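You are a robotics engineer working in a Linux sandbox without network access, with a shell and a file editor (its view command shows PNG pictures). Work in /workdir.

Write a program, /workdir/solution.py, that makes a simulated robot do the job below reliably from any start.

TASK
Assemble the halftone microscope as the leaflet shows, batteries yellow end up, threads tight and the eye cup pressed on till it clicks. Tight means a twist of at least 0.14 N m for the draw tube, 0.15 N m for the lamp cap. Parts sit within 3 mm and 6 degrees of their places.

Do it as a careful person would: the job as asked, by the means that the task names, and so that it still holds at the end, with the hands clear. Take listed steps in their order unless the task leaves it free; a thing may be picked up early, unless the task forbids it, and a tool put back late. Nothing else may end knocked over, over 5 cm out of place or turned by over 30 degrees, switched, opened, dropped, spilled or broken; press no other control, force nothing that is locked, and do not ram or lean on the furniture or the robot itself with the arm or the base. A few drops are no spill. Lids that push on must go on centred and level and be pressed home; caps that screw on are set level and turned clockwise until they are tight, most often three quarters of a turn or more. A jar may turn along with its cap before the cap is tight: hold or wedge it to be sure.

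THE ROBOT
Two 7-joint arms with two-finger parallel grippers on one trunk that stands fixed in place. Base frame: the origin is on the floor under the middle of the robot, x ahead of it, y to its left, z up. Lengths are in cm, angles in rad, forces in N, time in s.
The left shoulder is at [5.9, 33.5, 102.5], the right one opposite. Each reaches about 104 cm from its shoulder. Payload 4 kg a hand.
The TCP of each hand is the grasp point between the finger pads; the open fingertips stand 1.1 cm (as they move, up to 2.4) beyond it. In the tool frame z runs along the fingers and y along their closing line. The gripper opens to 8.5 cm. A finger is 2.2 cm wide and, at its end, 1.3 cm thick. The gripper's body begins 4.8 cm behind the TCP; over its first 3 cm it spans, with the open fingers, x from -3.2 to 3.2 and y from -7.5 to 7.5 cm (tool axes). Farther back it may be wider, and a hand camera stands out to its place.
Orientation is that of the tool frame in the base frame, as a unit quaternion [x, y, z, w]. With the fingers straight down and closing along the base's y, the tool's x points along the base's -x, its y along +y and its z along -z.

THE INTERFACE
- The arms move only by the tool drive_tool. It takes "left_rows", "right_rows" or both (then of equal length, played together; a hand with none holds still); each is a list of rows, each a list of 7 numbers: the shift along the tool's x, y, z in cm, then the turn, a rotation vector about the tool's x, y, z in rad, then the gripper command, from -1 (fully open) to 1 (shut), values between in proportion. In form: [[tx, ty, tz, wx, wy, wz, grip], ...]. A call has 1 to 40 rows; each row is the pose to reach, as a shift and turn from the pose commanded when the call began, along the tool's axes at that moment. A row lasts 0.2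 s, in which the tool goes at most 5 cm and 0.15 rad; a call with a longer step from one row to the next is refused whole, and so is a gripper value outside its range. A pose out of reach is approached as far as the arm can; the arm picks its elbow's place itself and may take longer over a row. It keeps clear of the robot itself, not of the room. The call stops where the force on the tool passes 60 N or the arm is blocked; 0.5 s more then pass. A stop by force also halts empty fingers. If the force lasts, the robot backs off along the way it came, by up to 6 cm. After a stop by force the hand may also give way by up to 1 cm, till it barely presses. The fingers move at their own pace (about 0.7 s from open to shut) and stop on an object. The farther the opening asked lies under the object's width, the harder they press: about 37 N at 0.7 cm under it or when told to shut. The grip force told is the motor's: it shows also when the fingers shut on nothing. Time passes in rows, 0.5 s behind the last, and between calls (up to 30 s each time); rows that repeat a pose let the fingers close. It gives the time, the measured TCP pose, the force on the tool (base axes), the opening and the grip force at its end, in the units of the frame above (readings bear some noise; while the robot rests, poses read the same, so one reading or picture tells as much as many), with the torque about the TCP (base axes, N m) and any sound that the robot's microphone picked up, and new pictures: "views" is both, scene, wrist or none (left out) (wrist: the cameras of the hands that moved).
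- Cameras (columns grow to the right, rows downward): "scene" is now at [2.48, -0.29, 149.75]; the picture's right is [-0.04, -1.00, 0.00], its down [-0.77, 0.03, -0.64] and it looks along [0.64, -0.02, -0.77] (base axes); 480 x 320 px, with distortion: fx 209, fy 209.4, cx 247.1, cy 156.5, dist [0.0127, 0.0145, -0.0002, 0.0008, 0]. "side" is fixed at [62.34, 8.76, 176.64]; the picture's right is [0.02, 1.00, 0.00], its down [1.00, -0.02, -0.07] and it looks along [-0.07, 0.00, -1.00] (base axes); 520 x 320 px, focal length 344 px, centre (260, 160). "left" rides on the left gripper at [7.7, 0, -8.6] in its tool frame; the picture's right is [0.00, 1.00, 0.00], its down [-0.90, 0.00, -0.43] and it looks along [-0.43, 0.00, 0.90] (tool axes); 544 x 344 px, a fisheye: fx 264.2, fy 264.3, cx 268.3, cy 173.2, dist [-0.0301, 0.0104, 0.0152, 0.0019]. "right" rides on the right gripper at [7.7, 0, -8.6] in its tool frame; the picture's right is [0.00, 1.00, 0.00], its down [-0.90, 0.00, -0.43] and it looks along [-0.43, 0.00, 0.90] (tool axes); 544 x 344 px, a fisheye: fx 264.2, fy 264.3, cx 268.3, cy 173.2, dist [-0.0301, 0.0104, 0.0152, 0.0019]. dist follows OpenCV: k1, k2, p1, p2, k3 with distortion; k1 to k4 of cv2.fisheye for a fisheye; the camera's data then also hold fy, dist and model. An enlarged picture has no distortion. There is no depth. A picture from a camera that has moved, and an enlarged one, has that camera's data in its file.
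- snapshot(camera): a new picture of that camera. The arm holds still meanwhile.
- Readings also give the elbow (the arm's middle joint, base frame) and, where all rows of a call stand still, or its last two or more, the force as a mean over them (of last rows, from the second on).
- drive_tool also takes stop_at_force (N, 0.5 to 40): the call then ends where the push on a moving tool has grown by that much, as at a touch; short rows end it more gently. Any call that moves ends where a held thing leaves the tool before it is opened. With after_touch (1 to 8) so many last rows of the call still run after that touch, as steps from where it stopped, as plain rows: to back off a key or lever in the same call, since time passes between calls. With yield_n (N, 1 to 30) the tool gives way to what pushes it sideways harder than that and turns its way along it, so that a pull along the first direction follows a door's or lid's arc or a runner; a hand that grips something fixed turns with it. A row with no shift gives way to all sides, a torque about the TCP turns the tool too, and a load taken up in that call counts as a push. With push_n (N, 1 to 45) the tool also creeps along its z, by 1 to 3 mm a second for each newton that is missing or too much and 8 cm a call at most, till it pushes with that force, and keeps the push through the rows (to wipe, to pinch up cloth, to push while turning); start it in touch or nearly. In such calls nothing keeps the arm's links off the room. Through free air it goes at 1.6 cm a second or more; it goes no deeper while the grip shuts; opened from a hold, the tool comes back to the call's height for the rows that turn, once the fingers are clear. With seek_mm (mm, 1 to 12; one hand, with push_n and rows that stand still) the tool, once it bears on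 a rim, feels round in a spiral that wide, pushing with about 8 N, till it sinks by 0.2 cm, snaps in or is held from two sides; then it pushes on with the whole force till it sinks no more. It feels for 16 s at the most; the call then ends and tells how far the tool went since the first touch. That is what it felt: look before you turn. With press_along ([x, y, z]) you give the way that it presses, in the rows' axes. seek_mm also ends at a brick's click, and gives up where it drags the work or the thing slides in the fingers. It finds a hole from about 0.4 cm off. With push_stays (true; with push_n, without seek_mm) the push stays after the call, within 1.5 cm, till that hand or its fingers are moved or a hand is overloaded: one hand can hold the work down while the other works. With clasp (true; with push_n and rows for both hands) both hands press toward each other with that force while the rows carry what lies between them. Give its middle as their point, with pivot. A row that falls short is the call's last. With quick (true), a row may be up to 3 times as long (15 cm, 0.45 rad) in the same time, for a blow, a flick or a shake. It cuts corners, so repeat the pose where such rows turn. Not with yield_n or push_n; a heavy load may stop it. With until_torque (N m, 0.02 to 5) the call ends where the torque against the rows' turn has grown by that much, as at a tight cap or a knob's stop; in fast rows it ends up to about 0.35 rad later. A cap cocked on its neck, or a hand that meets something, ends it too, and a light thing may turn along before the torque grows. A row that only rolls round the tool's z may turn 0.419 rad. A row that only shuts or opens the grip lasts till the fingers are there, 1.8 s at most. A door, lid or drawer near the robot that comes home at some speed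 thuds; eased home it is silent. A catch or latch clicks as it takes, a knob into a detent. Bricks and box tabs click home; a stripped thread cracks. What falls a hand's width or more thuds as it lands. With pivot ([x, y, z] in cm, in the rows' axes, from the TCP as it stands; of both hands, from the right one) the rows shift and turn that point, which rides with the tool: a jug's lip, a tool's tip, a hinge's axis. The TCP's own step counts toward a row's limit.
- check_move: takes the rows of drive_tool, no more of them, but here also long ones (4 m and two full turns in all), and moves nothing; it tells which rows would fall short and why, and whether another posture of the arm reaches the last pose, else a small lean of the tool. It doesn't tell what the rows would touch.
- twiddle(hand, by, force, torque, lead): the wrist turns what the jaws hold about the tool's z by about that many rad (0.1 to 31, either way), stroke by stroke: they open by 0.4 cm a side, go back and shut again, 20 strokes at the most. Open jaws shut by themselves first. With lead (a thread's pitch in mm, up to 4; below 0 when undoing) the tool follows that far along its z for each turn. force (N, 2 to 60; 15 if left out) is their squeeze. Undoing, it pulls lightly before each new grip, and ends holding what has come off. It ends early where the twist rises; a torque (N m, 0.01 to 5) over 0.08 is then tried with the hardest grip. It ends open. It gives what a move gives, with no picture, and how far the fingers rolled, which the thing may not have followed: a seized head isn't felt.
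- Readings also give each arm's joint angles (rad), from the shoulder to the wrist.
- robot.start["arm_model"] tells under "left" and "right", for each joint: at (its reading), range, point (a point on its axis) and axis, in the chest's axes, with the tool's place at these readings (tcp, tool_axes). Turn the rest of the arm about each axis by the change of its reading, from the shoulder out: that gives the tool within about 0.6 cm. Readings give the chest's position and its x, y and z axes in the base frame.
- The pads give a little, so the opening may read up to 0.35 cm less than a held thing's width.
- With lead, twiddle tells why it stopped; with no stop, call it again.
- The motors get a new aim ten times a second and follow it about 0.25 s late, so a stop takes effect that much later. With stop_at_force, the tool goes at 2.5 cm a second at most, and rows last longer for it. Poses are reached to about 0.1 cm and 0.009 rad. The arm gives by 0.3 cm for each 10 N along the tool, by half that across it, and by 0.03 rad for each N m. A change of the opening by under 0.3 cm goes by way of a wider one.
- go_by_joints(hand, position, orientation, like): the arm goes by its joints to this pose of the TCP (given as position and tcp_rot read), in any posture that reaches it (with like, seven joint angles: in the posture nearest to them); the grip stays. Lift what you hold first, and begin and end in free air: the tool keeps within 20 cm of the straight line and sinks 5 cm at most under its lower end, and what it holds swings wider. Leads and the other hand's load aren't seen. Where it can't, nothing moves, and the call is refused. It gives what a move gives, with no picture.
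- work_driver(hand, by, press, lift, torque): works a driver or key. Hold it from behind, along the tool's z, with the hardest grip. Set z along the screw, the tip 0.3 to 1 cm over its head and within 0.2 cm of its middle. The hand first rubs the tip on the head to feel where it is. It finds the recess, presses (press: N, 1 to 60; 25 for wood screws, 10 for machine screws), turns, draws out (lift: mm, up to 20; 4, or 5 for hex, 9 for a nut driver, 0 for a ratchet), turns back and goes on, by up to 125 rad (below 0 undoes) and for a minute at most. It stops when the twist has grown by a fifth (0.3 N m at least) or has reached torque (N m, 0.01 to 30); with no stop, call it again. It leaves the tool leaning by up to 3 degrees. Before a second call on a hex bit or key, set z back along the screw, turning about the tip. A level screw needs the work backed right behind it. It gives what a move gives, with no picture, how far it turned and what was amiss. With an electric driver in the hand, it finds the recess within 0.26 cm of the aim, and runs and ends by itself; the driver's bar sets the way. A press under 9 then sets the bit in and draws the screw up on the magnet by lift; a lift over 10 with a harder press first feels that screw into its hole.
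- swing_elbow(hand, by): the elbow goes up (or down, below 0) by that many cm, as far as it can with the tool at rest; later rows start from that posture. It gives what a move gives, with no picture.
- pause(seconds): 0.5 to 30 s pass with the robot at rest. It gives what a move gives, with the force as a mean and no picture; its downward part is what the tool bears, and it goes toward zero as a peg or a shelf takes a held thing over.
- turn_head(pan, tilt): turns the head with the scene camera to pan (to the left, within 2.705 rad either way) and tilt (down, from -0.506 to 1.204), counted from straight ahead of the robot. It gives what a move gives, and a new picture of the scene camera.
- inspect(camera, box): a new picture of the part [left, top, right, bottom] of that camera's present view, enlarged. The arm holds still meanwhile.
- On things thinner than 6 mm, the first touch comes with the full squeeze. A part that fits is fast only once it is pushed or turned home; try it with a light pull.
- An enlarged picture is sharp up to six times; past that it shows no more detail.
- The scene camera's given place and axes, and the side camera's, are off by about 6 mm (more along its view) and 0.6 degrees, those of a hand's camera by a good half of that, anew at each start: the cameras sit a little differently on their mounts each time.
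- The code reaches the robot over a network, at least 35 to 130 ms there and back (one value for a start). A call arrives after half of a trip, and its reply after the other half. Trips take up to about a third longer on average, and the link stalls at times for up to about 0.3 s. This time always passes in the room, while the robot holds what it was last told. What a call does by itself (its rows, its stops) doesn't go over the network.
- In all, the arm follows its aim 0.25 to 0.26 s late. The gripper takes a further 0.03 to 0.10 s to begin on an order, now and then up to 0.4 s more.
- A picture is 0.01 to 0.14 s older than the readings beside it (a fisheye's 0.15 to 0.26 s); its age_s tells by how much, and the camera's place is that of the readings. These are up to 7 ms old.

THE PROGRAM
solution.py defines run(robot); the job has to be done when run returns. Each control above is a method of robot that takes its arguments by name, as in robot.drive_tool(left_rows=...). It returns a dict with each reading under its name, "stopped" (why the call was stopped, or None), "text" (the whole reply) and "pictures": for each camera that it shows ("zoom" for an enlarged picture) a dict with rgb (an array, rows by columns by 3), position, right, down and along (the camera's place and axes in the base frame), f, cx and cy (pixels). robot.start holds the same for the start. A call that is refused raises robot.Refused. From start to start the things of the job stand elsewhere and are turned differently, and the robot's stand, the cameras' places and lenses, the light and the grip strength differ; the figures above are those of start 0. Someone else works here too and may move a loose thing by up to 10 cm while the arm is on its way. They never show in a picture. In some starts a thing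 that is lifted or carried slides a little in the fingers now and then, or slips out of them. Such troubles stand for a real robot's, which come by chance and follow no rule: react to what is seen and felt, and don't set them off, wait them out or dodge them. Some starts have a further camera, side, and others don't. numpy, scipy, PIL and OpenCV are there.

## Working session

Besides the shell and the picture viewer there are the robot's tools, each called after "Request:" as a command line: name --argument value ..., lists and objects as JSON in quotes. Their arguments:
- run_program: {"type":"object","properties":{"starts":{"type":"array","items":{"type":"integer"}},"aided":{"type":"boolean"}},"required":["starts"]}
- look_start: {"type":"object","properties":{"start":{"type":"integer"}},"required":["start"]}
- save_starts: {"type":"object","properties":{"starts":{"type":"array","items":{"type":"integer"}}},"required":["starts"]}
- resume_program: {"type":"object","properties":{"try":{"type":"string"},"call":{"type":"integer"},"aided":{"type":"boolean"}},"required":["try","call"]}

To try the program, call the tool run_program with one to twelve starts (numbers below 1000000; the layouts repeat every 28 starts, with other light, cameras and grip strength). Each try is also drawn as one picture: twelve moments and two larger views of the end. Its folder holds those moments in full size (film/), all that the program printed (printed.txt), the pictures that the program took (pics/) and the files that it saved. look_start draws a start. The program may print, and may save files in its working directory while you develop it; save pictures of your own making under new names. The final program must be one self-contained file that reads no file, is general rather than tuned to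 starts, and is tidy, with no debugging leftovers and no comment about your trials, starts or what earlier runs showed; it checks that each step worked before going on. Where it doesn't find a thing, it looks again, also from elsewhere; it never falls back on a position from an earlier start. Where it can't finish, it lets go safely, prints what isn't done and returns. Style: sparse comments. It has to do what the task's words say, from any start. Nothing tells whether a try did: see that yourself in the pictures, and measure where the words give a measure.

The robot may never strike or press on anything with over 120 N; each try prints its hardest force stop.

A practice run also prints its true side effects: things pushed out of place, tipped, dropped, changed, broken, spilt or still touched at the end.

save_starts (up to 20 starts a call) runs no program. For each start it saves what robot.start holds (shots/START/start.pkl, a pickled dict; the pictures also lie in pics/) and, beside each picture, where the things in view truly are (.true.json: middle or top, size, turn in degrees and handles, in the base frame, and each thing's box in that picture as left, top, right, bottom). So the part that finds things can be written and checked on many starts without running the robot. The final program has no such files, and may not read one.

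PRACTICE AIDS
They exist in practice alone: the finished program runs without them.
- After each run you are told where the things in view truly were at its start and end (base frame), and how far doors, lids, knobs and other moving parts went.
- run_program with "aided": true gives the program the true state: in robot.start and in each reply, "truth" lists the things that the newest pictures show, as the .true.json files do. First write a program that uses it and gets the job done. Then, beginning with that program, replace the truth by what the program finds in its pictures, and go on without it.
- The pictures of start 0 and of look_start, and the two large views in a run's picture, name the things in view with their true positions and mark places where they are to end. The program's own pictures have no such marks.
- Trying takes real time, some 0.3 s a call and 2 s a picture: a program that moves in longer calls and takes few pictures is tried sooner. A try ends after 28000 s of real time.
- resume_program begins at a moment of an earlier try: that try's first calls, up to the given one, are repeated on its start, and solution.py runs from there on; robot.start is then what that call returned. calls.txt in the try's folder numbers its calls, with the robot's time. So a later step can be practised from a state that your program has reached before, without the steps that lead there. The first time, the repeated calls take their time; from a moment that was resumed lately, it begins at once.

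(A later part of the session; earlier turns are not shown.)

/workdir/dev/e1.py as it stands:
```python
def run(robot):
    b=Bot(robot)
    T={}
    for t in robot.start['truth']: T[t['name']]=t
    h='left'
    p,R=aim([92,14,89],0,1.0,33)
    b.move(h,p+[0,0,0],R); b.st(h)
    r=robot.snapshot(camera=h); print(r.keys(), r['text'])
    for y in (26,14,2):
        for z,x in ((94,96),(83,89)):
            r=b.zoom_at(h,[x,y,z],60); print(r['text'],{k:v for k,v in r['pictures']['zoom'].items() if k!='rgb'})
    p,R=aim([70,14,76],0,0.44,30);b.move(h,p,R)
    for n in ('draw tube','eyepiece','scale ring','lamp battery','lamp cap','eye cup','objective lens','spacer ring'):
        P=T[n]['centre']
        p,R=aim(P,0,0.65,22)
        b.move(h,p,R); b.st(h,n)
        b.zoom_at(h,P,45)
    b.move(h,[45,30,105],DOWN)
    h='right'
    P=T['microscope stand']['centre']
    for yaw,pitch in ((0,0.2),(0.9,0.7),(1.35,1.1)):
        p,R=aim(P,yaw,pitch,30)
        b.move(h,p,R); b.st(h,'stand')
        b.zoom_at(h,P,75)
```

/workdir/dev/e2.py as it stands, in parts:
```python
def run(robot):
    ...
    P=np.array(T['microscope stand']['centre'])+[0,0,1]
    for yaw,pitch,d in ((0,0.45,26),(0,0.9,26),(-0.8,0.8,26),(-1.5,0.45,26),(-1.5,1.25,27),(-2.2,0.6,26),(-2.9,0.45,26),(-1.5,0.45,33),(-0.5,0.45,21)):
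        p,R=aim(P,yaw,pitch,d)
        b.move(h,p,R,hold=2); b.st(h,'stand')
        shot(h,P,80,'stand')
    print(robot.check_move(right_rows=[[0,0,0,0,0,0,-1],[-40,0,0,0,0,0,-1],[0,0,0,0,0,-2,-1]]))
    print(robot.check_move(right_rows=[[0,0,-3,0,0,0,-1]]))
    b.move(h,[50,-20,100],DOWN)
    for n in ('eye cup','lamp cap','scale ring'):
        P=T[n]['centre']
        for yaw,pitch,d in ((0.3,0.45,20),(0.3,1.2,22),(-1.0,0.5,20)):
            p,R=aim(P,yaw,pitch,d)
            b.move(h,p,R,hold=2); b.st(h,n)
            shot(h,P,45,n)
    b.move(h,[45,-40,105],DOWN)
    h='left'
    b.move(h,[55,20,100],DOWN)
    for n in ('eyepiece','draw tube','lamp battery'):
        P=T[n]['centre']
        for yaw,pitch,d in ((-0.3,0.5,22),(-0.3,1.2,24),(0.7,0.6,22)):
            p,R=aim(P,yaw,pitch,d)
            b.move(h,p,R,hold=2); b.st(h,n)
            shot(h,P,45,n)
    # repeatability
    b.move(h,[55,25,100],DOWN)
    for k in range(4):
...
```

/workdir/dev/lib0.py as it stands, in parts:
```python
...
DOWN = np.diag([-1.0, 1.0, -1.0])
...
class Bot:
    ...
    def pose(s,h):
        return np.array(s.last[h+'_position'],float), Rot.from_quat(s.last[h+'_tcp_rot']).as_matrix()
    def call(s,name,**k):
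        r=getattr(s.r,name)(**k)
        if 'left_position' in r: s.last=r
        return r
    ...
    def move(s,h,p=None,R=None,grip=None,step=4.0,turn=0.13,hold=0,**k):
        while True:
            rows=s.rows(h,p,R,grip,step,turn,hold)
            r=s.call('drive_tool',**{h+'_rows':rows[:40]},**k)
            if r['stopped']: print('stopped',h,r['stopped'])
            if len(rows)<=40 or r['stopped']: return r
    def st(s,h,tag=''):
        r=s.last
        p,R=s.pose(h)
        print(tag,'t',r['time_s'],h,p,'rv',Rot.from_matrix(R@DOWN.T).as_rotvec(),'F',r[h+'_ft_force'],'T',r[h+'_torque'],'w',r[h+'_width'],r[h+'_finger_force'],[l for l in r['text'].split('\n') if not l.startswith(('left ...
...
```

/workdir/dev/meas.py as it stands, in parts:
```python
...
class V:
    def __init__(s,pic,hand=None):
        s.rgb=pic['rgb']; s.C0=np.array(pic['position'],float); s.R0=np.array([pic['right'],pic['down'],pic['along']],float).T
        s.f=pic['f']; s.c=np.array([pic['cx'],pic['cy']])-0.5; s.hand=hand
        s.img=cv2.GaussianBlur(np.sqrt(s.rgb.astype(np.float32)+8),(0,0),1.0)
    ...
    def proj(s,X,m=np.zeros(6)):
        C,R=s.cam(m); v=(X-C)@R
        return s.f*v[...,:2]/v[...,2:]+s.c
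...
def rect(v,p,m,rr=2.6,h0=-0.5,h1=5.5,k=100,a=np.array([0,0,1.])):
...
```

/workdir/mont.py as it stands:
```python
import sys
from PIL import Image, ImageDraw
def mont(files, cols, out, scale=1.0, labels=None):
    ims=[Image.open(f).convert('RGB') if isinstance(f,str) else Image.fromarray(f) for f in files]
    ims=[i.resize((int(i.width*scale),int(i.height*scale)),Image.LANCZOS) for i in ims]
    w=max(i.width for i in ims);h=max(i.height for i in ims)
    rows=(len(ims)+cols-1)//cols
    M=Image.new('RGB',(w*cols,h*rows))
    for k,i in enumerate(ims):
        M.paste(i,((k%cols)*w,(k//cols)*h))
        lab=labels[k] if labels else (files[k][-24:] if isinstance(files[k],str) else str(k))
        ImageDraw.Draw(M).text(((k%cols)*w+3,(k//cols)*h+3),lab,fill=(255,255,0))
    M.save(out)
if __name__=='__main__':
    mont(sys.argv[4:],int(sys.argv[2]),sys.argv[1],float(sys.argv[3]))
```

View /workdir/v/a.png

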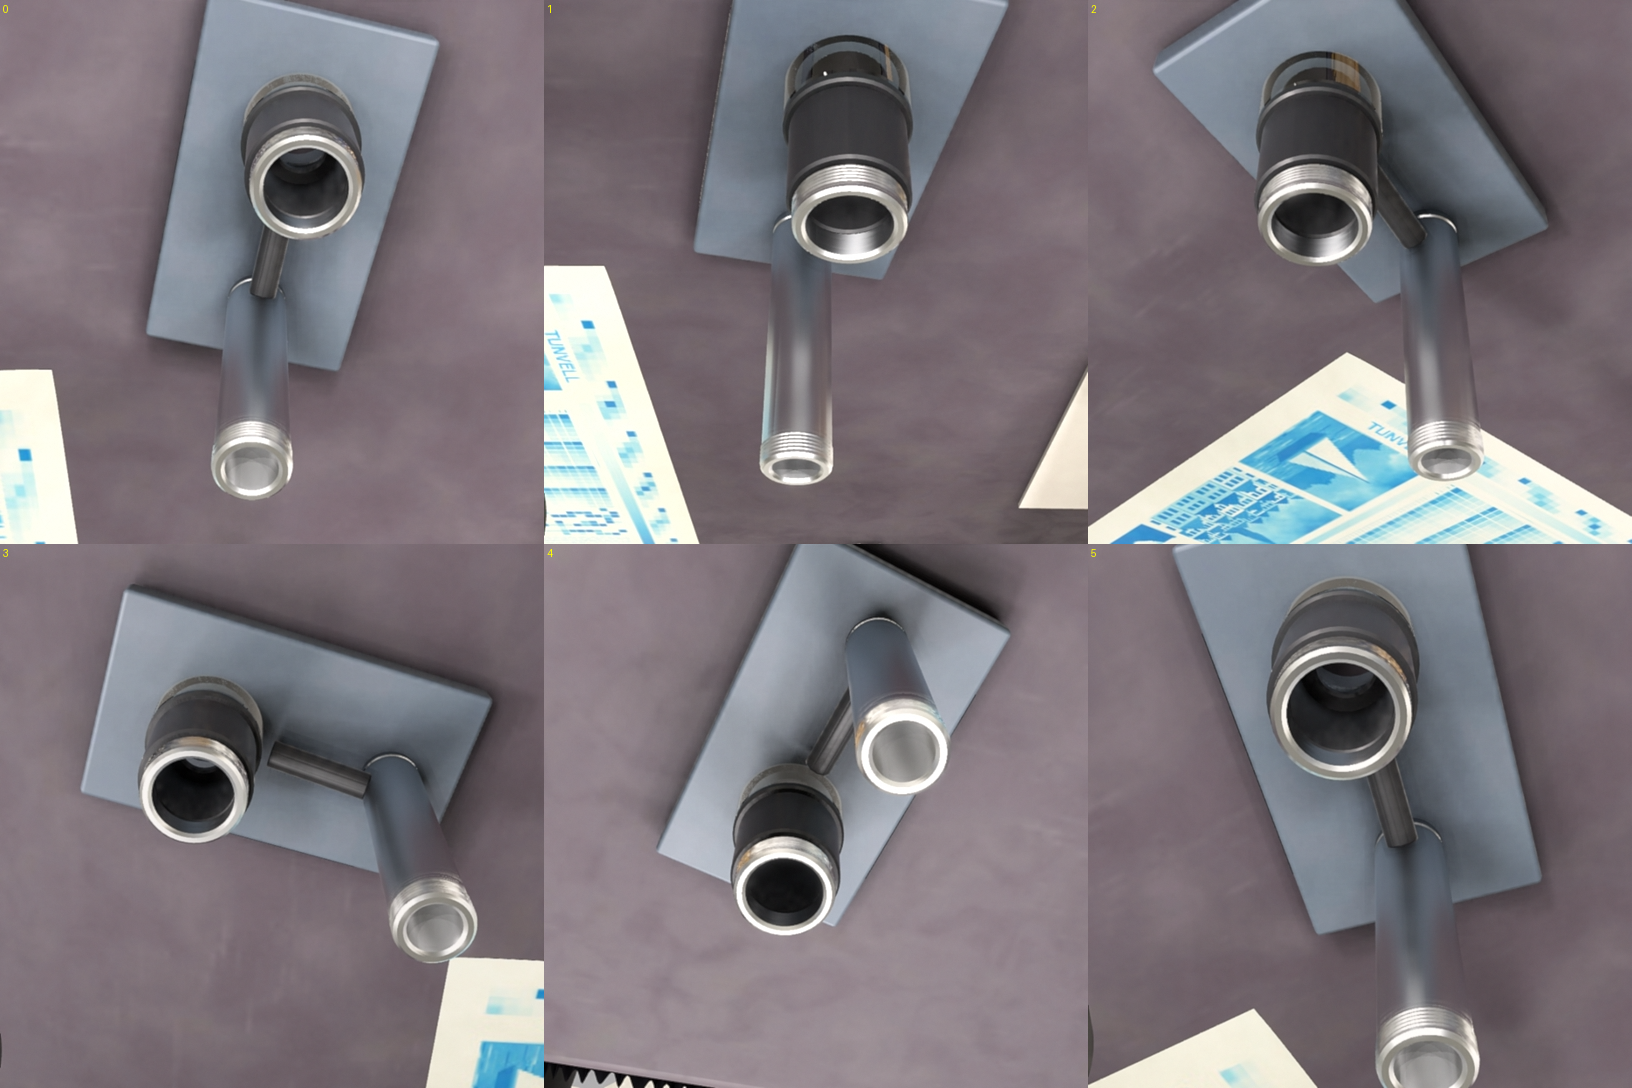

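```bash
cd /workdir; cat >> dev/meas.py <<'EOF'
def basis(a):
    e=np.cross(a,[1,0,0] if abs(a[0])<0.9 else [0,1,0]); e/=np.linalg.norm(e); return e,np.cross(a,e)
def circ(p,a,r,h,th):
    e1,e2=basis(a); n=np.cos(th)[:,None]*e1+np.sin(th)[:,None]*e2
    return p+h*a+r*n, np.cross(a,n), n
def search(v,X,T,m,rng,sign=0,N=None):
    u=v.proj(X,m); t=v.proj(X+1e-3*T,m)-u; t/=np.linalg.norm(t,axis=1)[:,None]; n=np.stack([t[:,1],-t[:,0]],1)
    if N is not None:
        s=np.sign(((v.proj(X+1e-3*N,m)-u)*n).sum(1)); n=n*s[:,None]
    o=np.arange(-rng-1,rng+1.01,0.5)
    P=(u[:,None]+o[None,:,None]*n[:,None]).astype(np.float32)
    I=np.stack([map_coordinates(v.img[...,c],[P[...,1],P[...,0]],order=1,mode='nearest') for c in range(3)],-1)
    G=I[:,2:]-I[:,:-2]; o=o[1:-1]
    g=np.linalg.norm(G,axis=2) if sign==0 else np.maximum(0,sign*G.sum(2)/1.73)
    pk=(g[:,1:-1]>=g[:,2:])&(g[:,1:-1]>=g[:,:-2])
    k=np.argmax(g[:,1:-1]*pk*np.exp(-0.5*(o[1:-1]/rng)**2),1)+1; i=np.arange(len(k))
    A,B,C=g[i,k-1],g[i,k],g[i,k+1]
    d=o[k]+0.25*(A-C)/np.minimum(A-2*B+C,-1e-6)
    ok=pk.any(1)&(B>0.12)&(u>3).all(1)&(u<np.array(v.rgb.shape[1::-1])-3).all(1)&(abs(d)<rng)
    return u+d[:,None]*n,n,ok*np.minimum(B/0.4,1)
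EOF
cat > /tmp/s.py <<'EOF'
import sys; sys.path[:0]=['/workdir','/workdir/dev']
from meas import *
from mont import mont
D=pickle.load(open('runs/005_start0/data.pkl','rb'))
vs=[V(D[i]['pic']) for i in range(9)]
B={0:(305,188),1:(306,228),2:(227,226),3:(194,252),6:(241,349),8:(255,174),4:(194,274)}
L={0:(252,470),1:(253,470),2:(361,462),3:(434,386),6:(359,210),8:(339,527),4:(416,425)}
def f(x): return np.concatenate([vs[i].proj(x[:3],x[6:])-B[i] for i in B]+[vs[i].proj(x[3:6],x[6:])-L[i] for i in L]+[x[6:9]/0.3,x[9:]/0.006])
x=least_squares(f,[65,-23,82,71,-24,85.6,0,0,0,0,0,0]).x; print(x,np.abs(f(x)).max())
x=np.r_[x,1.33,1.57,0.82,1.0]
th=np.linspace(0,2*np.pi,90,endpoint=False); Z=np.array([0,0,1.])
for rng in (4,4,3,2,2,1.5,1.5):
    obs=[]
    for v in vs:
        for j,(o,sg) in enumerate(((0,1),(0,-1),(3,1),(3,-1))):
            X,T,N=circ(x[o:o+3],Z,x[12+j],0,th)
            obs.append((v,o,j,*search(v,X,T,x[6:12],rng,sg,N)))
    def f(x): return np.concatenate([((v.proj(circ(x[o:o+3],Z,x[12+j],0,th)[0],x[6:12])-u)*n).sum(1)*w for v,o,j,u,n,w in obs]+[x[6:9]/0.1,x[9:12]/0.002])
    x=least_squares(f,x,loss='cauchy',f_scale=0.5,x_scale='jac').x; r=f(x); print(x,np.median(abs(r[r!=0])))
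for v in vs:
    o=[ob for ob in obs if ob[0] is v]; out=[]
    for oo in (0,3):
        n=np.concatenate([ob[4]*ob[5][:,None] for ob in o if ob[1]==oo]); r=np.concatenate([((v.proj(circ(x[oo:oo+3],Z,x[12+ob[2]],0,th)[0],x[6:12])-ob[3])*ob[4]).sum(1)*ob[5] for ob in o if ob[1]==oo])
        out.append(np.linalg.lstsq(n,r,rcond=None)[0])
    print(out)
np.save('/tmp/x.npy',x)
ims=[rect(vs[4],np.r_[x[:2],74],x[6:12],2.6,-0.5,9,80),rect(vs[4],np.r_[x[3:5],74],x[6:12],2.,2.5,12,80),rect(vs[1],np.r_[x[:2],74],x[6:12],2.6,-0.5,9,80)]
mont(ims,3,'v/a.png')
EOF
python3 /tmp/s.py
```

```text
[ 64.961 -22.753  81.493  71.842 -24.295  85.578  -0.064  -0.01   -0.042  -0.006  -0.009  -0.001] 1.7332180882942794
[ 64.955 -22.74   81.465  71.796 -24.338  85.549  -0.135   0.12   -0.011  -0.001  -0.005   0.008   1.242   1.61    0.767   1.038] 0.6948264787844028
[ 64.971 -22.741  81.448  71.788 -24.352  85.464  -0.159   0.135   0.142   0.     -0.004   0.009   1.231   1.601   0.752   1.11 ] 0.5316378130256818
[ 64.973 -22.738  81.437  71.789 -24.36   85.441  -0.16    0.125   0.174  -0.     -0.004   0.01    1.23    1.6     0.751   1.119] 0.45027178467588724
[ 64.972 -22.737  81.426  71.787 -24.359  85.432  -0.159   0.116   0.18   -0.     -0.004   0.01    1.23    1.601   0.75    1.12 ] 0.40167817504587183
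[ 64.972 -22.737  81.422  71.788 -24.356  85.429  -0.156   0.114   0.179  -0.     -0.004   0.01    1.23    1.601   0.75    1.121] 0.4004197149490712
[ 64.97  -22.737  81.417  71.787 -24.356  85.429  -0.159   0.114   0.175  -0.     -0.004   0.01    1.231   1.602   0.75    1.122] 0.36192183144267176
[ 64.97  -22.737  81.416  71.787 -24.354  85.428  -0.159   0.114   0.176   0.     -0.004   0.009   1.231   1.603   0.75    1.123] 0.363015758911309
[array([0.149, 0.184]), array([0.083, 0.536])]
[array([-0.306,  0.152]), array([-0.365,  0.432])]
[array([-0.129, -0.444]), array([-0.061, -0.407])]
[array([-0.855,  0.214]), array([-1.154,  0.374])]
[array([-0.562, -0.392]), array([-0.07 ,  0.394])]
[array([0.148, 0.265]), array([0.325, 0.342])]
[array([0.085, 0.059]), array([ 0.879, -0.029])]
[array([0.267, 0.193]), array([ 0.263, -0.379])]
[array([ 0.143, -0.004]), array([ 0.066, -0.155])]
```

View /workdir/v/a.png

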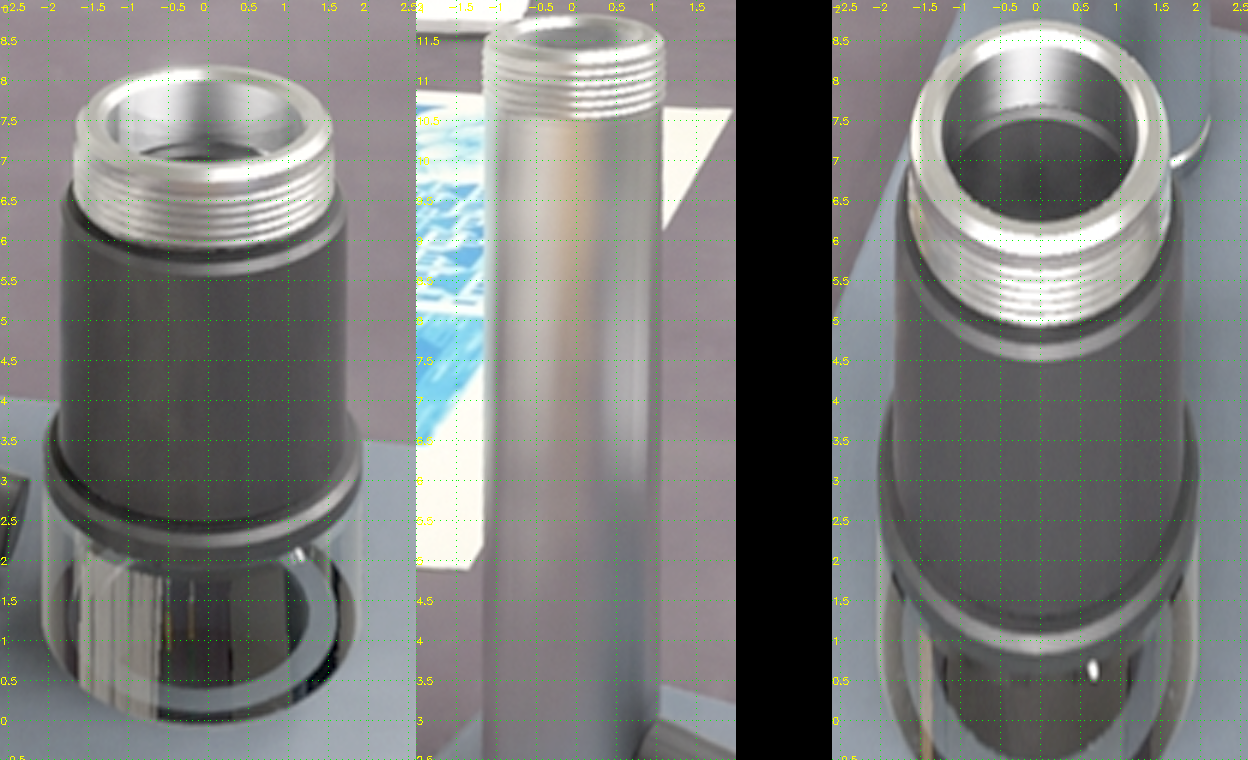

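```bash
cd /workdir; cat > /tmp/s.py <<'EOF'
import sys; sys.path[:0]=['/workdir','/workdir/dev']
from meas import *
from mont import mont
D=pickle.load(open('runs/005_start0/data.pkl','rb'))
x=np.load('/tmp/x.npy'); m=x[6:12]
g=lambda i:V(D[i]['pic'])
ims=[rect(g(10),np.array([54.6,-8.7,74]),m,2.2,-1,3,110),rect(g(13),np.array([62.7,-4.1,74]),m,2.2,-1,3,110),rect(g(16),np.array([60.7,5.6,74.9]),m,2.2,-1,3,110)]
ims+=[D[i]['pic']['rgb'][30:470,30:514] for i in (9,12,15)]
mont(ims,3,'v/a.png')
EOF
python3 /tmp/s.py
```

```text
(no output)
```

View /workdir/v/a.png

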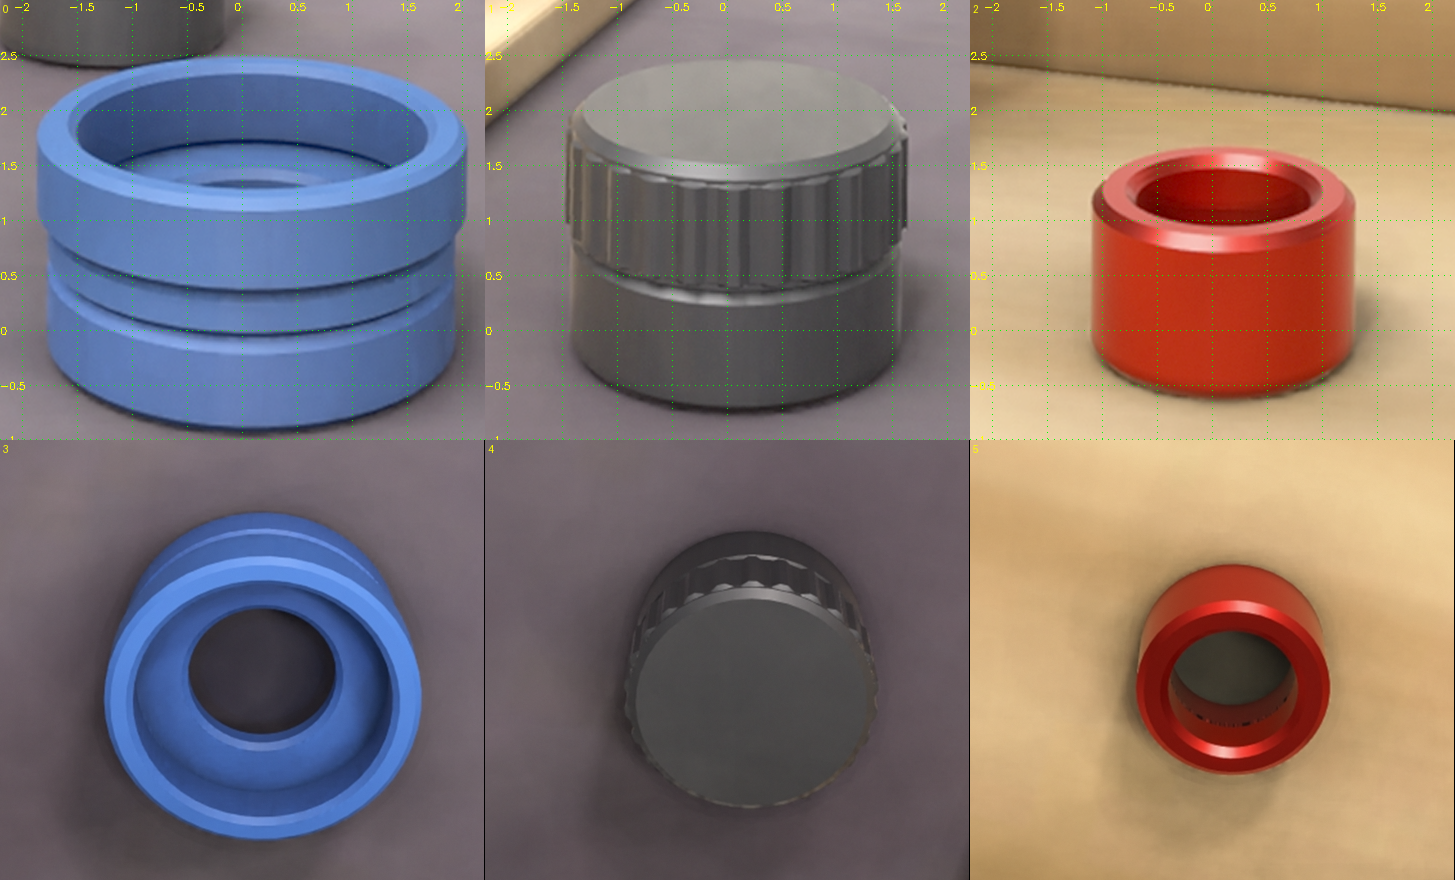

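```bash
cd /workdir; mkdir -p src; cat > src/00_head.py <<'EOF'
"""Assembles the halftone microscope. Lengths in cm, angles in rad, forces in N."""
from dataclasses import dataclass, field
from itertools import product

import cv2
import numpy as np
from scipy import ndimage
from scipy.optimize import least_squares
from scipy.spatial.transform import Rotation

UP = np.array([0.0, 0.0, 1.0])


class Trouble(Exception):
    """A step went wrong in a way that another try may mend."""


def unit(v):
    return v / np.linalg.norm(v, axis=-1, keepdims=True)


def turn(rotvec):
    return Rotation.from_rotvec(rotvec).as_matrix()


def rotvec(matrix):
    return Rotation.from_matrix(matrix).as_rotvec()


def heading(angle):
    return np.stack([np.cos(angle), np.sin(angle), np.zeros_like(angle)], axis=-1)


def angle_between(a, b):
    return float(np.arctan2(np.linalg.norm(np.cross(a, b)), a @ b))


def swing(a, b):
    """The shortest rotation that takes direction a to direction b."""
    hinge = np.cross(a, b)
    if np.linalg.norm(hinge) < 1e-9:
        hinge = np.cross(a, [0.6, 0.8, 0.0])
    return turn(unit(hinge) * angle_between(a, b))


@dataclass
class Pose:
    p: np.ndarray
    R: np.ndarray = field(default_factory=lambda: np.eye(3))

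    @property
    def axis(self):
        return self.R[:, 2]

    def __mul__(self, other):
        return Pose(self.p + self.R @ other.p, self.R @ other.R)

    def inverse(self):
        return Pose(-self.R.T @ self.p, self.R.T)

    def to_base(self, points):
        return points @ self.R.T + self.p

    def to_own(self, points):
        return (points - self.p) @ self.R

    def shifted(self, by):
        return Pose(self.p + by, self.R)

    def toward(self, other, share):
        return Pose(self.p + share * (other.p - self.p), self.R @ turn(share * rotvec(self.R.T @ other.R)))


EOF
cat > src/10_shapes.py <<'EOF'
# ---------------------------------------------------------------- shapes

class Lathed:
    """A solid of revolution about z. Corners are (radius, height, paint of the face that follows)."""

    GRID = 50

    def __init__(self, *corners):
        self.outline = np.array([c[:2] for c in corners], float)
        self.paints = [c[2] if len(c) > 2 else None for c in corners]
        self.radius, self.height = self.outline.max(axis=0)
        self.outline[:, 1] -= self.height / 2
        self.size = float(np.hypot(2 * self.radius, self.height))
        cells = self.cells(self.outline[:, 0], self.outline[:, 1])
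        solid = np.zeros(cells.max(axis=0)[::-1] + 3, np.uint8)
        cv2.fillPoly(solid, [cells], 1)
        self.solid = cv2.erode(solid, np.ones((3, 3), np.uint8)) > 0

    def cells(self, r, z):
        return np.rint(np.stack([r, z + self.height / 2 + 0.04], axis=-1) * self.GRID).astype(np.int32)

    def faces(self):
        return zip(self.outline, np.roll(self.outline, -1, axis=0), self.paints)

    def seen(self, points, eye):
        steps = np.r_[0.04:0.6:0.06, 0.6:self.size:0.18]
        ray = points[:, None] + steps[:, None] * unit(eye - points)[:, None]
        cells = np.clip(self.cells(np.hypot(ray[..., 0], ray[..., 1]), ray[..., 2]),
                        0, np.array(self.solid.shape[::-1]) - 1)
        return ~self.solid[cells[..., 1], cells[..., 0]].any(axis=1)

    def edges(self, eye, step):
        """Points and tangents of the edges that show from the eye."""
        points, tangents = [], []
        for (r, z), (r2, z2), _ in self.faces():
            if r > 0:
                out = heading(np.linspace(0, 2 * np.pi, int(2 * np.pi * r / step) + 1, endpoint=False))
                points.append(r * out + z * UP)
                tangents.append(out[:, [1, 0, 2]] * [-1, 1, 0])
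            if r == r2 and z2 > z + 0.25 and np.hypot(*eye[:2]) > r + 1:
                along = np.arange(z + step / 2, z2, step)[:, None] * UP
                for side in (-1, 1):
                    limb = np.arctan2(eye[1], eye[0]) + side * np.arccos(r / np.hypot(*eye[:2]))
                    points.append(r * heading(limb) + along)
                    tangents.append(np.tile(UP, (len(along), 1)))
        points, tangents = np.concatenate(points), np.concatenate(tangents)
        keep = self.seen(points, eye)
        return points[keep], tangents[keep]

    def patches(self, eye, step):
        """Points that show from the eye, by paint."""
        found = {}
        for a, b, paint in self.faces():
            if paint:
                count = int(np.linalg.norm(b - a) / step) + 1
                for r, z in a + (np.arange(count)[:, None] + 0.5) / count * (b - a):
                    out = heading(np.linspace(0, 2 * np.pi, int(2 * np.pi * r / step) + 1, endpoint=False))
                    points, normals = r * out + z * UP, (b - a)[1] * out - (b - a)[0] * UP
                    found.setdefault(paint, []).append(points[(unit(normals) * unit(eye - points)).sum(1) > 0.35])
        found = {paint: np.concatenate(points) for paint, points in found.items()}
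        return {paint: points[self.seen(points, eye)] for paint, points in found.items()}


def ring(paint):
    return Lathed((0.8, 0.1), (0.9, 0, paint), (1.1, 0), (1.2, 0.1, paint), (1.2, 1.3), (1.1, 1.4, paint),
                  (0.9, 1.4), (0.8, 1.3))


SHAPES = {
    "objective lens": ring("gold"),
    "spacer ring": ring("white"),
    "scale ring": ring("red"),
    "draw tube": Lathed((1.65, 0, "black"), (1.95, 0), (2.05, 0.1, "black"), (2.05, 2.2), (1.95, 2.3, "black"), (1.5, 2.3),
                        (1.5, 4.7), (1.4, 4.8), (1.27, 4.8), (1.17, 4.7), (1.17, 1.1), (1.65, 1.1)),
    "eyepiece": Lathed((0, 0), (1.05, 0), (1.15, 0.1), (1.15, 1.8), (1.35, 1.8), (1.45, 1.9, "black"), (1.45, 3.9),
                       (1.35, 4.0, "black"), (0.7, 4.0, "blue"), (0, 4.0)),
    "eye cup": Lathed((1.5, 0.1), (1.6, 0, "blue"), (1.75, 0), (1.85, 0.1, "blue"), (1.85, 0.7), (1.75, 0.8), (1.85, 0.9), (1.85, 1.2),
                      (1.95, 1.3, "blue"), (1.95, 1.9), (1.85, 2.0, "blue"), (1.7, 2.0), (1.6, 1.9, "blue"), (1.6, 1.2, "blue"), (1.0, 1.2),
                      (0.9, 1.1), (0.9, 0.8, "blue"), (1.5, 0.8, "blue")),
    "battery": Lathed((0, 0), (0.62, 0), (0.7, 0.08, "green"), (0.7, 3.6, "yellow"), (0.7, 4.8), (0.62, 4.88), (0.25, 4.88), (0.25, 5.0), (0, 5.0)),
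    "lamp cap": Lathed((1.2, 0, "black"), (1.4, 0), (1.5, 0.1, "black"), (1.5, 0.95), (1.52, 1.0, "black"), (1.52, 1.95), (1.4, 2.05, "black"), (0, 2.05),
                       (0, 1.0, "black"), (1.2, 1.0)),
}
BARREL = Lathed((1.235, 0), (2.0, 0), (2.0, 2.4), (1.9, 2.5), (1.8, 2.5, "black"), (1.8, 5.5), (1.7, 5.6), (1.62, 5.6),
                (1.62, 6.5), (1.52, 6.6), (1.335, 6.6), (1.235, 6.5))
LAMP_TUBE = Lathed((0.75, 0), (1.1, 0), (1.1, 9.7), (1.13, 9.7), (1.13, 10.5), (1.03, 10.6), (0.85, 10.6), (0.75, 10.5))


EOF
cat > src/20_view.py <<'EOF'
# ---------------------------------------------------------------- pictures

@dataclass
class Lens:
    """What has been learnt about a hand camera: its mount's error and the colour it gives the table."""
    mount: Pose = field(default_factory=lambda: Pose(np.zeros(3)))
    table_colour: np.ndarray = None


class View:
    """An enlarged picture, which is a plain pinhole view."""

    def __init__(self, picture, lens):
        self.rgb, self.lens = picture["rgb"], lens
        axes = np.array([picture["right"], picture["down"], picture["along"]], float).T
        self.told = Pose(np.array(picture["position"], float), Rotation.from_matrix(axes).as_matrix())
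        self.f, self.centre = picture["f"], np.array([picture["cx"], picture["cy"]]) - 0.5
        self.log = np.log(self.rgb.astype(np.float32) + 10)

    @property
    def camera(self):
        return self.told * self.lens.mount

    def project(self, points):
        local = self.camera.to_own(points)
        return self.f * local[..., :2] / np.maximum(local[..., 2:], 0.1) + self.centre

    def inside(self, pixels, margin=2):
        return ((pixels > margin) & (pixels < np.array(self.rgb.shape[1::-1]) - 1 - margin)).all(axis=-1)

    def scale(self, point):
        return self.f / self.camera.to_own(point)[2]

    def outline(self, shape, pose, step):
        """The shape's edges here: points in the base frame, their pixels and the normals there."""
        points, tangents = shape.edges(pose.to_own(self.camera.p), step)
        points, ahead = pose.to_base(points), pose.to_base(points + 1e-3 * tangents)
        pixels = self.project(points)
        return points, pixels, unit(self.project(ahead) - pixels + 1e-12)[:, ::-1] * [1, -1]

    def nearest_edges(self, pixels, normals, reach):
        """How far along each normal the picture has an edge, and how clear that edge is."""
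        blur = max(0.8, reach / 5)
        image = cv2.GaussianBlur(self.log, (0, 0), blur)
        offsets = np.linspace(-1.2 * reach, 1.2 * reach, 25)
        line = pixels[:, None] + offsets[:, None] * normals[:, None]

        def slope(step):
            ahead, behind = (sample(image, line + s * step[:, None]) for s in (blur, -blur))
            return np.linalg.norm(ahead - behind, axis=-1)

        across = slope(normals)
        middle = across[:, 1:-1]
        peaks = (middle >= across[:, 2:]) & (middle > across[:, :-2])
        clear = np.maximum(across - slope(normals[:, ::-1] * [1, -1]), 0)[:, 1:-1]
        clear = peaks * clear ** 2 / (clear ** 2 + 0.07 ** 2)
        best = np.argmax(clear * np.exp(-(offsets[1:-1] / reach) ** 2), axis=1)
        rows = np.arange(len(best))
        a, b, c = (across[rows, best + k] for k in range(3))
        found = offsets[best + 1] + (offsets[1] - offsets[0]) * 0.5 * (a - c) / np.minimum(a - 2 * b + c, -1e-6)
        return np.clip(found, -2 * reach, 2 * reach), clear[rows, best] * self.inside(pixels)


def sample(image, pixels):
    pixels = pixels.astype(np.float32)
    return cv2.remap(image, pixels[..., 0], pixels[..., 1], cv2.INTER_LINEAR, borderMode=cv2.BORDER_REPLICATE)


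FREE = np.array([1, 1, 1, 0.3, 0.3, 0.3])
LEVEL = np.array([1, 1, 1, 1e-5, 1e-5, 0.3])
SLIDING = np.array([1, 1, 1e-3, 1e-5, 1e-5, 0.3])


def edge_equations(view, shape, pose, reach):
    """Weighted linear equations, in cm, for a shift and turn of the pose and of the camera's mount."""
    scale = view.scale(pose.p)
    points, pixels, normals = view.outline(shape, pose, shape.size / 40)
    found, clear = view.nearest_edges(pixels, normals, max(reach * scale, 2.0))
    local = view.camera.to_own(points)
    slope = np.c_[normals, -(normals * local[:, :2]).sum(axis=1) / local[:, 2]] * view.f / local[:, 2:] / scale
    in_base = slope @ view.camera.R.T
    terms = np.c_[in_base, np.cross(points - pose.p, in_base), -slope, -np.cross(local, slope)]
    return terms, found / scale, clear, view.inside(pixels)


def refine(views, things, slack=FREE, reaches=(0.25, 0.2, 0.14, 0.1, 0.07, 0.05, 0.05), learn_mount=False):
    """Draws each (shape, pose) onto the pictures' edges; gives the poses and the share of edges met."""
    shapes, poses = zip(*things)
    mount_slack = np.repeat([0.3, 0.006], 3) if learn_mount else np.full(6, 1e-7)
    stiffness = np.diag(np.r_[np.tile(slack, len(things)), mount_slack] ** -2.0)
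    moved = np.zeros(len(stiffness))
    for reach in reaches:
        rows, met = [], np.zeros((len(things), 2))
        for view, k in product(views, range(len(things))):
            terms, found, clear, inside = edge_equations(view, shapes[k], poses[k], reach)
            row = np.zeros((len(found), len(moved) + 2))
            row[:, 6 * k:6 * k + 6], row[:, -8:] = terms[:, :6], np.c_[terms[:, 6:], found, clear]
            rows.append(row)
            met[k] += clear @ np.exp(-(found / max(0.04, 1 / view.scale(poses[k].p))) ** 2), inside.sum()
        rows = np.concatenate(rows)
        terms, found, clear = rows[:, :-2], rows[:, -2], rows[:, -1]
        step = np.zeros(len(moved))
        for _ in range(4):
            weight = clear / (1 + ((found - terms @ step) / (0.3 * reach)) ** 2) / 0.1 ** 2
            step = np.linalg.solve(terms.T @ (terms * weight[:, None]) + stiffness,
                                   terms.T @ (weight * found) - stiffness @ moved)
        moved += step
        step = step.reshape(-1, 6)
        poses = [Pose(pose.p + s[:3], turn(s[3:]) @ pose.R) for pose, s in zip(poses, step)]
        if learn_mount:
            views[0].lens.mount = views[0].lens.mount * Pose(step[-1, :3], turn(step[-1, 3:]))
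    return poses, met[:, 0] / np.maximum(met[:, 1], 1)


EOF
cat > dev/env.py <<'EOF'
import glob,pickle,sys,time
sys.path[:0]=['/workdir']
from mont import mont
for _f in sorted(glob.glob('/workdir/src/*.py')): exec(compile(open(_f).read(),_f,'exec'))
np.set_printoptions(precision=3, suppress=True, linewidth=160)
def draw(v,things,zoom=1,gamma=0.7,step=0.08,crop=None):
    im=(255*(v.rgb/255.)**gamma).astype(np.uint8)
    im=cv2.resize(im,None,fx=zoom,fy=zoom,interpolation=cv2.INTER_CUBIC)
    for sh,po in things:
        _,px,_=v.outline(sh,po,step)
        for u in px[v.inside(px)]:
            q=np.rint((u+0.5)*zoom-0.5).astype(int); im[q[1],q[0]]=(0,255,0) 
    if crop:
        c=np.rint(v.project(things[0][1].p)*zoom).astype(int); im=np.pad(im,((crop,crop),(crop,crop),(0,0)))
        c=np.clip(c,0,np.array(im.shape[1::-1])-2*crop); im=im[c[1]:c[1]+2*crop,c[0]:c[0]+2*crop]
    return np.ascontiguousarray(im)
def fit_outline(sets,shape,iters=5,reach=0.08):
    """sets: (view, pose); prints where each corner's circle is found"""
    for j,(r,z) in enumerate(shape.outline):
        if r==0: continue
        x=np.array([r,z])
        for it in range(iters):
            A=[];B=[];W=[]
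            for v,po in sets:
                out=heading(np.linspace(0,6.283,120,endpoint=False)); keep=shape.seen(r*out+z*UP,po.to_own(v.camera.p)); out=out[keep]
                if not len(out): continue
                P=x[0]*out+x[1]*UP; pr=lambda Q:v.project(po.to_base(Q)); px=pr(P)
                n=unit(pr(P+1e-3*np.cross(UP,out))-px)[:,::-1]*[1,-1]; sc=v.scale(po.p)
                f,c=v.nearest_edges(px,n,reach*sc*(1 if it<2 else 0.6))
                A.append(np.c_[((pr(P+1e-3*out)-px)*n).sum(1),((pr(P+1e-3*UP)-px)*n).sum(1)]*1e3/sc);B.append(f/sc);W.append(c)
            if not A: break
            A=np.concatenate(A);B=np.concatenate(B);W=np.concatenate(W); w=W/(1+(B/0.025)**2)
            x=x+np.linalg.solve(A.T@(A*w[:,None])+0.5*np.eye(2),A.T@(w*B))
        else: print('  %.3f %.3f -> %.3f %.3f  n %d met %.2f'%(r,z+shape.height/2,x[0],x[1]+shape.height/2,len(W),(W*np.exp(-(B/0.02)**2)).mean()))
EOF
cat > /tmp/s.py <<'EOF'
exec(open('/workdir/dev/env.py').read())
D=pickle.load(open('runs/005_start0/data.pkl','rb'))
x=np.load('/tmp/x.npy'); L={'right':Lens(Pose(x[6:9],turn(x[9:12]))),'left':Lens()}
g=lambda i:View(D[i]['pic'],L[D[i]['hand']])
vs=[g(i) for i in range(9)]
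t=time.time()
po,q=refine(vs,[(BARREL,Pose(np.r_[x[:2],78.25])),(LAMP_TUBE,Pose(np.r_[x[3:5],80.3]))],LEVEL,learn_mount=True)
print(time.time()-t,[p.p for p in po],q,L['right'].mount.p,rotvec(L['right'].mount.R))
fit_outline([(v,po[0]) for v in vs],BARREL); print(); fit_outline([(v,po[1]) for v in vs],LAMP_TUBE)
ims=[]
for n,ix,p in (('eye cup',(9,10,11),[54.6,-8.8,75]),('lamp cap',(12,13,14),[62.7,-4.2,75.02]),('scale ring',(15,16,17),[60.7,5.5,75.6])):
    vs=[g(i) for i in ix]
    po,q=refine(vs,[(SHAPES[n],Pose(np.array(p)))],FREE); print(n,po[0].p,po[0].axis,q)
    fit_outline([(v,po[0]) for v in vs],SHAPES[n])
    ims+=[draw(vs[0],[(SHAPES[n],po[0])],crop=190)]
vs=[g(i) for i in (18,19,20)]
po,q=refine(vs,[(SHAPES['eyepiece'],Pose(np.array([63.7,11.4,76.9])))],LEVEL,(0.5,0.4,0.3,0.2,0.2,0.1,0.1,0.05,0.05),True); print(po[0].p,q,L['left'].mount.p,rotvec(L['left'].mount.R))
for n,ix,p,a in (('eyepiece',(18,19,20),po[0].p,UP),('draw tube',(21,22,23),[75.7,7.2,76.9],unit(np.array([0.28,0,1]))),('battery',(24,25,26),[66.1,33.2,76.5],UP)):
    vs=[g(i) for i in ix]
    po,q=refine(vs,[(SHAPES[n],Pose(np.array(p),swing(UP,a)))],FREE,(0.4,0.3,0.2,0.2,0.1,0.1,0.05,0.05)); print(n,po[0].p,po[0].axis,q)
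    fit_outline([(v,po[0]) for v in vs],SHAPES[n],reach=0.12)
    ims+=[draw(vs[0],[(SHAPES[n],po[0])],crop=220)]
mont(ims,3,'v/a.png')
EOF
python3 /tmp/s.py
```

```text
1.1584875583648682 [array([ 64.951, -22.742,  78.235]), array([ 71.829, -24.332,  80.268])] [0.557 0.447] [-0.166  0.16   0.025] [ 0.002 -0.004  0.005]
  1.235 0.000 -> 1.266 -0.013  n 58 met 0.06
  2.000 0.000 -> 1.986 0.037  n 520 met 0.13
  2.000 2.400 -> 2.013 2.454  n 650 met 0.43
  1.900 2.500 -> 1.925 2.546  n 608 met 0.38
  1.800 2.500 -> 1.805 2.588  n 525 met 0.37
  1.800 5.500 -> 1.808 5.494  n 682 met 0.47
  1.700 5.600 -> 1.718 5.577  n 618 met 0.46
  1.620 5.600 -> 1.630 5.695  n 533 met 0.54
  1.620 6.500 -> 1.611 6.489  n 1042 met 0.49
  1.520 6.600 -> 1.508 6.601  n 1080 met 0.50
  1.335 6.600 -> 1.341 6.608  n 1080 met 0.43
  1.235 6.500 -> 1.233 6.495  n 1047 met 0.64

  1.100 0.000 -> 1.097 0.093  n 560 met 0.19
  1.100 9.700 -> 1.142 9.797  n 377 met 0.42
  1.130 9.700 -> 1.154 9.808  n 578 met 0.41
  1.130 10.500 -> 1.126 10.473  n 936 met 0.33
  1.030 10.600 -> 1.022 10.585  n 1080 met 0.31
  0.850 10.600 -> 0.858 10.588  n 1080 met 0.33
  0.750 10.500 -> 0.755 10.475  n 932 met 0.35
eye cup [54.654 -8.776 74.922] [-0.002  0.     1.   ] [0.609]
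  1.750 0.000 -> 1.860 0.074  n 47 met 0.98
  1.850 0.100 -> 1.864 0.078  n 165 met 0.76
  1.850 0.700 -> 1.863 0.685  n 150 met 0.72
  1.750 0.800 -> 1.851 0.862  n 47 met 0.84
  1.850 0.900 -> 1.859 0.867  n 128 met 0.75
  1.850 1.200 -> 1.956 1.266  n 47 met 0.92
  1.950 1.300 -> 1.978 1.277  n 160 met 0.56
  1.950 1.900 -> 1.962 1.917  n 317 met 0.72
  1.850 2.000 -> 1.891 2.003  n 360 met 0.43
  1.700 2.000 -> 1.689 2.011  n 360 met 0.50
  1.600 1.900 -> 1.620 1.897  n 323 met 0.60
  1.600 1.200 -> 1.614 1.201  n 166 met 0.52
  1.000 1.200 -> 0.974 1.190  n 279 met 0.38
  0.900 1.100 -> 0.946 1.104  n 269 met 0.52
  0.900 0.800 -> 0.968 0.808  n 129 met 0.37
lamp cap [62.682 -4.192 75.019] [ 0.009 -0.005  1.   ] [0.587]
  1.400 0.000 -> 1.477 0.026  n 47 met 0.74
  1.500 0.100 -> 1.501 0.038  n 178 met 0.59
  1.500 0.950 -> 1.519 0.984  n 149 met 0.50
  1.520 1.000 -> 1.530 0.990  n 178 met 0.53
  1.520 1.950 -> 1.520 1.960  n 323 met 0.49
  1.400 2.050 -> 1.411 2.058  n 360 met 0.46
scale ring [60.707  5.5   75.51 ] [ 0.003 -0.004  1.   ] [0.784]
  0.800 0.100 -> 0.796 0.146  n 100 met 0.61
  1.100 0.000 -> 1.077 -0.006  n 47 met 0.55
  1.200 0.100 -> 1.200 0.082  n 182 met 0.62
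  1.200 1.300 -> 1.202 1.299  n 323 met 0.64
  1.100 1.400 -> 1.107 1.401  n 360 met 0.58
  0.900 1.400 -> 0.900 1.409  n 360 met 0.52
  0.800 1.300 -> 0.802 1.302  n 319 met 0.64
[63.648 11.459 76.881] [0.738] [0.255 0.076 0.137] [ 0.    -0.002  0.001]
eyepiece [63.652 11.459 76.882] [-0.003  0.     1.   ] [0.741]
  1.050 0.000 -> 1.153 0.099  n 50 met 0.75
  1.150 0.100 -> 1.149 0.097  n 185 met 0.68
  1.350 1.800 -> 1.326 1.811  n 58 met 0.44
  1.450 1.900 -> 1.413 1.898  n 186 met 0.38
  1.450 3.900 -> 1.453 3.897  n 315 met 0.75
  1.350 4.000 -> 1.352 3.996  n 360 met 0.64
  0.700 4.000 -> 0.703 4.008  n 360 met 0.81
draw tube [75.547  7.306 76.835] [0.284 0.007 0.959] [0.487]
  1.950 0.000 -> 1.932 -0.035  n 97 met 0.29
  2.050 0.100 -> 2.057 0.133  n 183 met 0.40
  2.050 2.200 -> 2.065 2.200  n 237 met 0.41
  1.950 2.300 -> 1.978 2.260  n 251 met 0.42
  1.500 2.300 -> 1.505 2.292  n 184 met 0.74
  1.500 4.700 -> 1.542 4.724  n 306 met 0.30
  1.400 4.800 -> 1.421 4.806  n 360 met 0.34
  1.270 4.800 -> 1.260 4.817  n 360 met 0.40
  1.170 4.700 -> 1.191 4.758  n 240 met 0.61
battery [65.959 33.32  76.497] [ 0.007 -0.004  1.   ] [0.695]
  0.620 0.000 -> 0.695 0.058  n 49 met 0.92
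  0.700 0.080 -> 0.709 0.067  n 194 met 0.53
  0.700 3.600 -> 0.720 3.580  n 194 met 0.58
  0.700 4.800 -> 0.716 4.818  n 321 met 0.51
  0.620 4.880 -> 0.654 4.884  n 360 met 0.47
  0.250 4.880 -> 0.255 4.892  n 230 met 0.50
  0.250 5.000 -> 0.261 5.009  n 360 met 0.50
```

View /workdir/v/a.png

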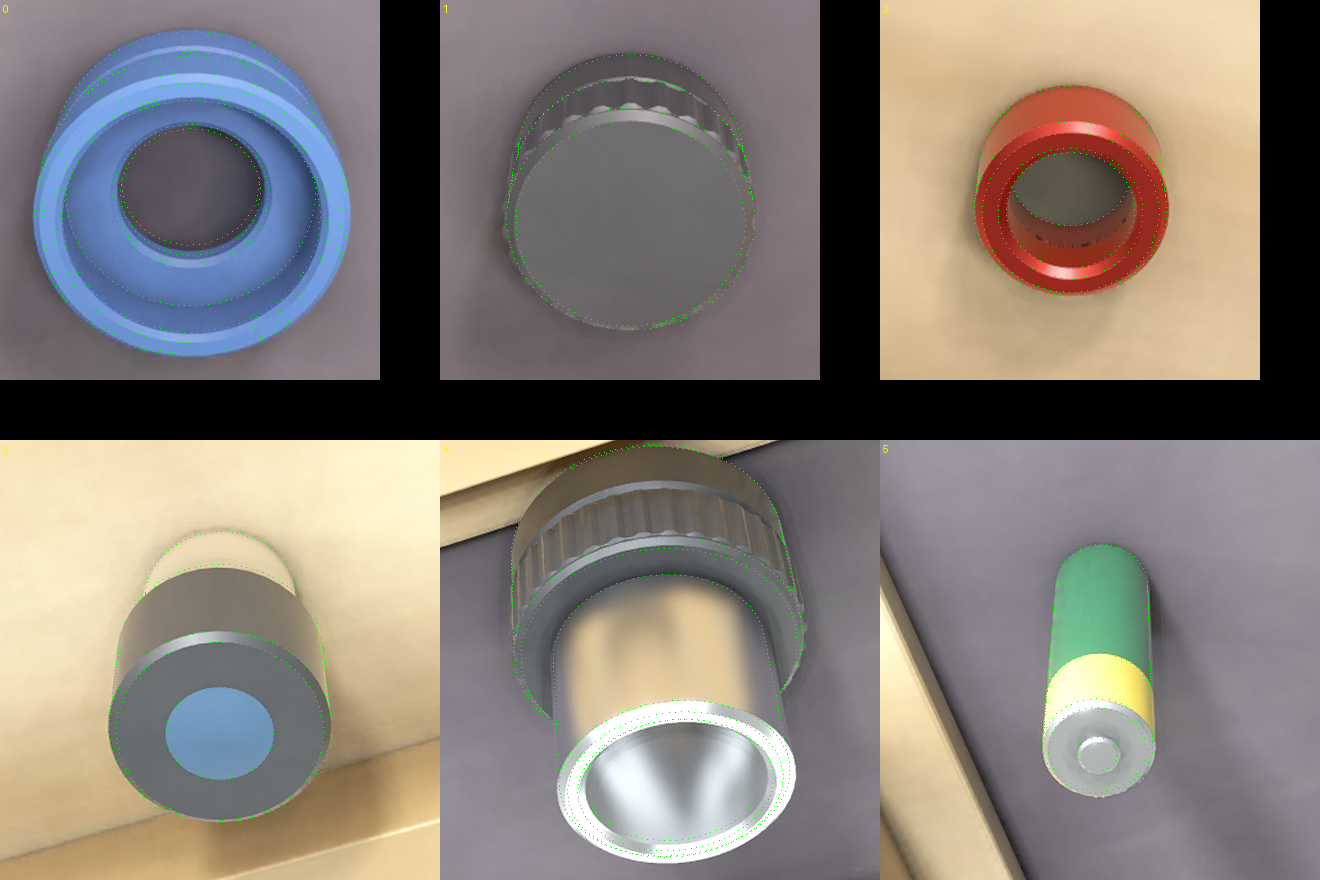

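```bash
cd /workdir; cat > dev/e3.py <<'EOF'
def run(robot):
    b=Bot(robot); h='right'
    b.move(h,[58,-40,95],DOWN)
    p,R=b.pose(h); cmd=p.copy(); Rc=R.copy()
    def rel(d,w=(0,0,0),n=1,hold=0,tag='',**k):
        nonlocal cmd,Rc
        d=np.array(d,float); w=np.array(w,float)
        rows=[[*map(float,Rc.T@d*i/n),*map(float,w*i/n),b.grip[h]] for i in range(1,n+1)]
        p0,_=b.pose(h)
        r=b.call('drive_tool',right_rows=rows+rows[-1:]*hold,**k)
        cmd=cmd+d; Rc=Rc@Rot.from_rotvec(w).as_matrix()
        p,R=b.pose(h); print(tag,d,'went',p-p0,'err',p-cmd,Rot.from_matrix(R@Rc.T).as_rotvec(),r['stopped'] or '')
    for d in ([0,0,-3],[0,0,-3],[0,0,3],[3,0,0],[-3,0,0],[0,3,0],[0,-3,0],[0,0,-3]): rel(d,n=3)
    rel([0,0,0],hold=5,tag='still')
    for i in range(5): rel([0.05,0,0])
    for i in range(5): rel([-0.05,0,0])
    for i in range(5): rel([0,0.05,0])
    for i in range(5): rel([0,-0.05,0])
    for i in range(4): rel([0,0,-0.5],n=2)
    for i in range(3): rel([0,0,0],(0,0.005,0))
    for g in (-1,-0.4,0,0.3,0.44,0.67,0.95):
        b.move(h,[58,-40,78],DOWN,grip=g,hold=3)
        r=b.move(h,[58,-40,74],DOWN,step=0.2,stop_at_force=2); b.st(h,'touch %g'%g)
        r=b.call('pause',seconds=1); print(r['right_position'],r['right_ft_force'])
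        b.move(h,[58,-40,78],DOWN)
EOF
cat dev/lib0.py dev/e3.py > solution.py
```

```text
(no output)
```

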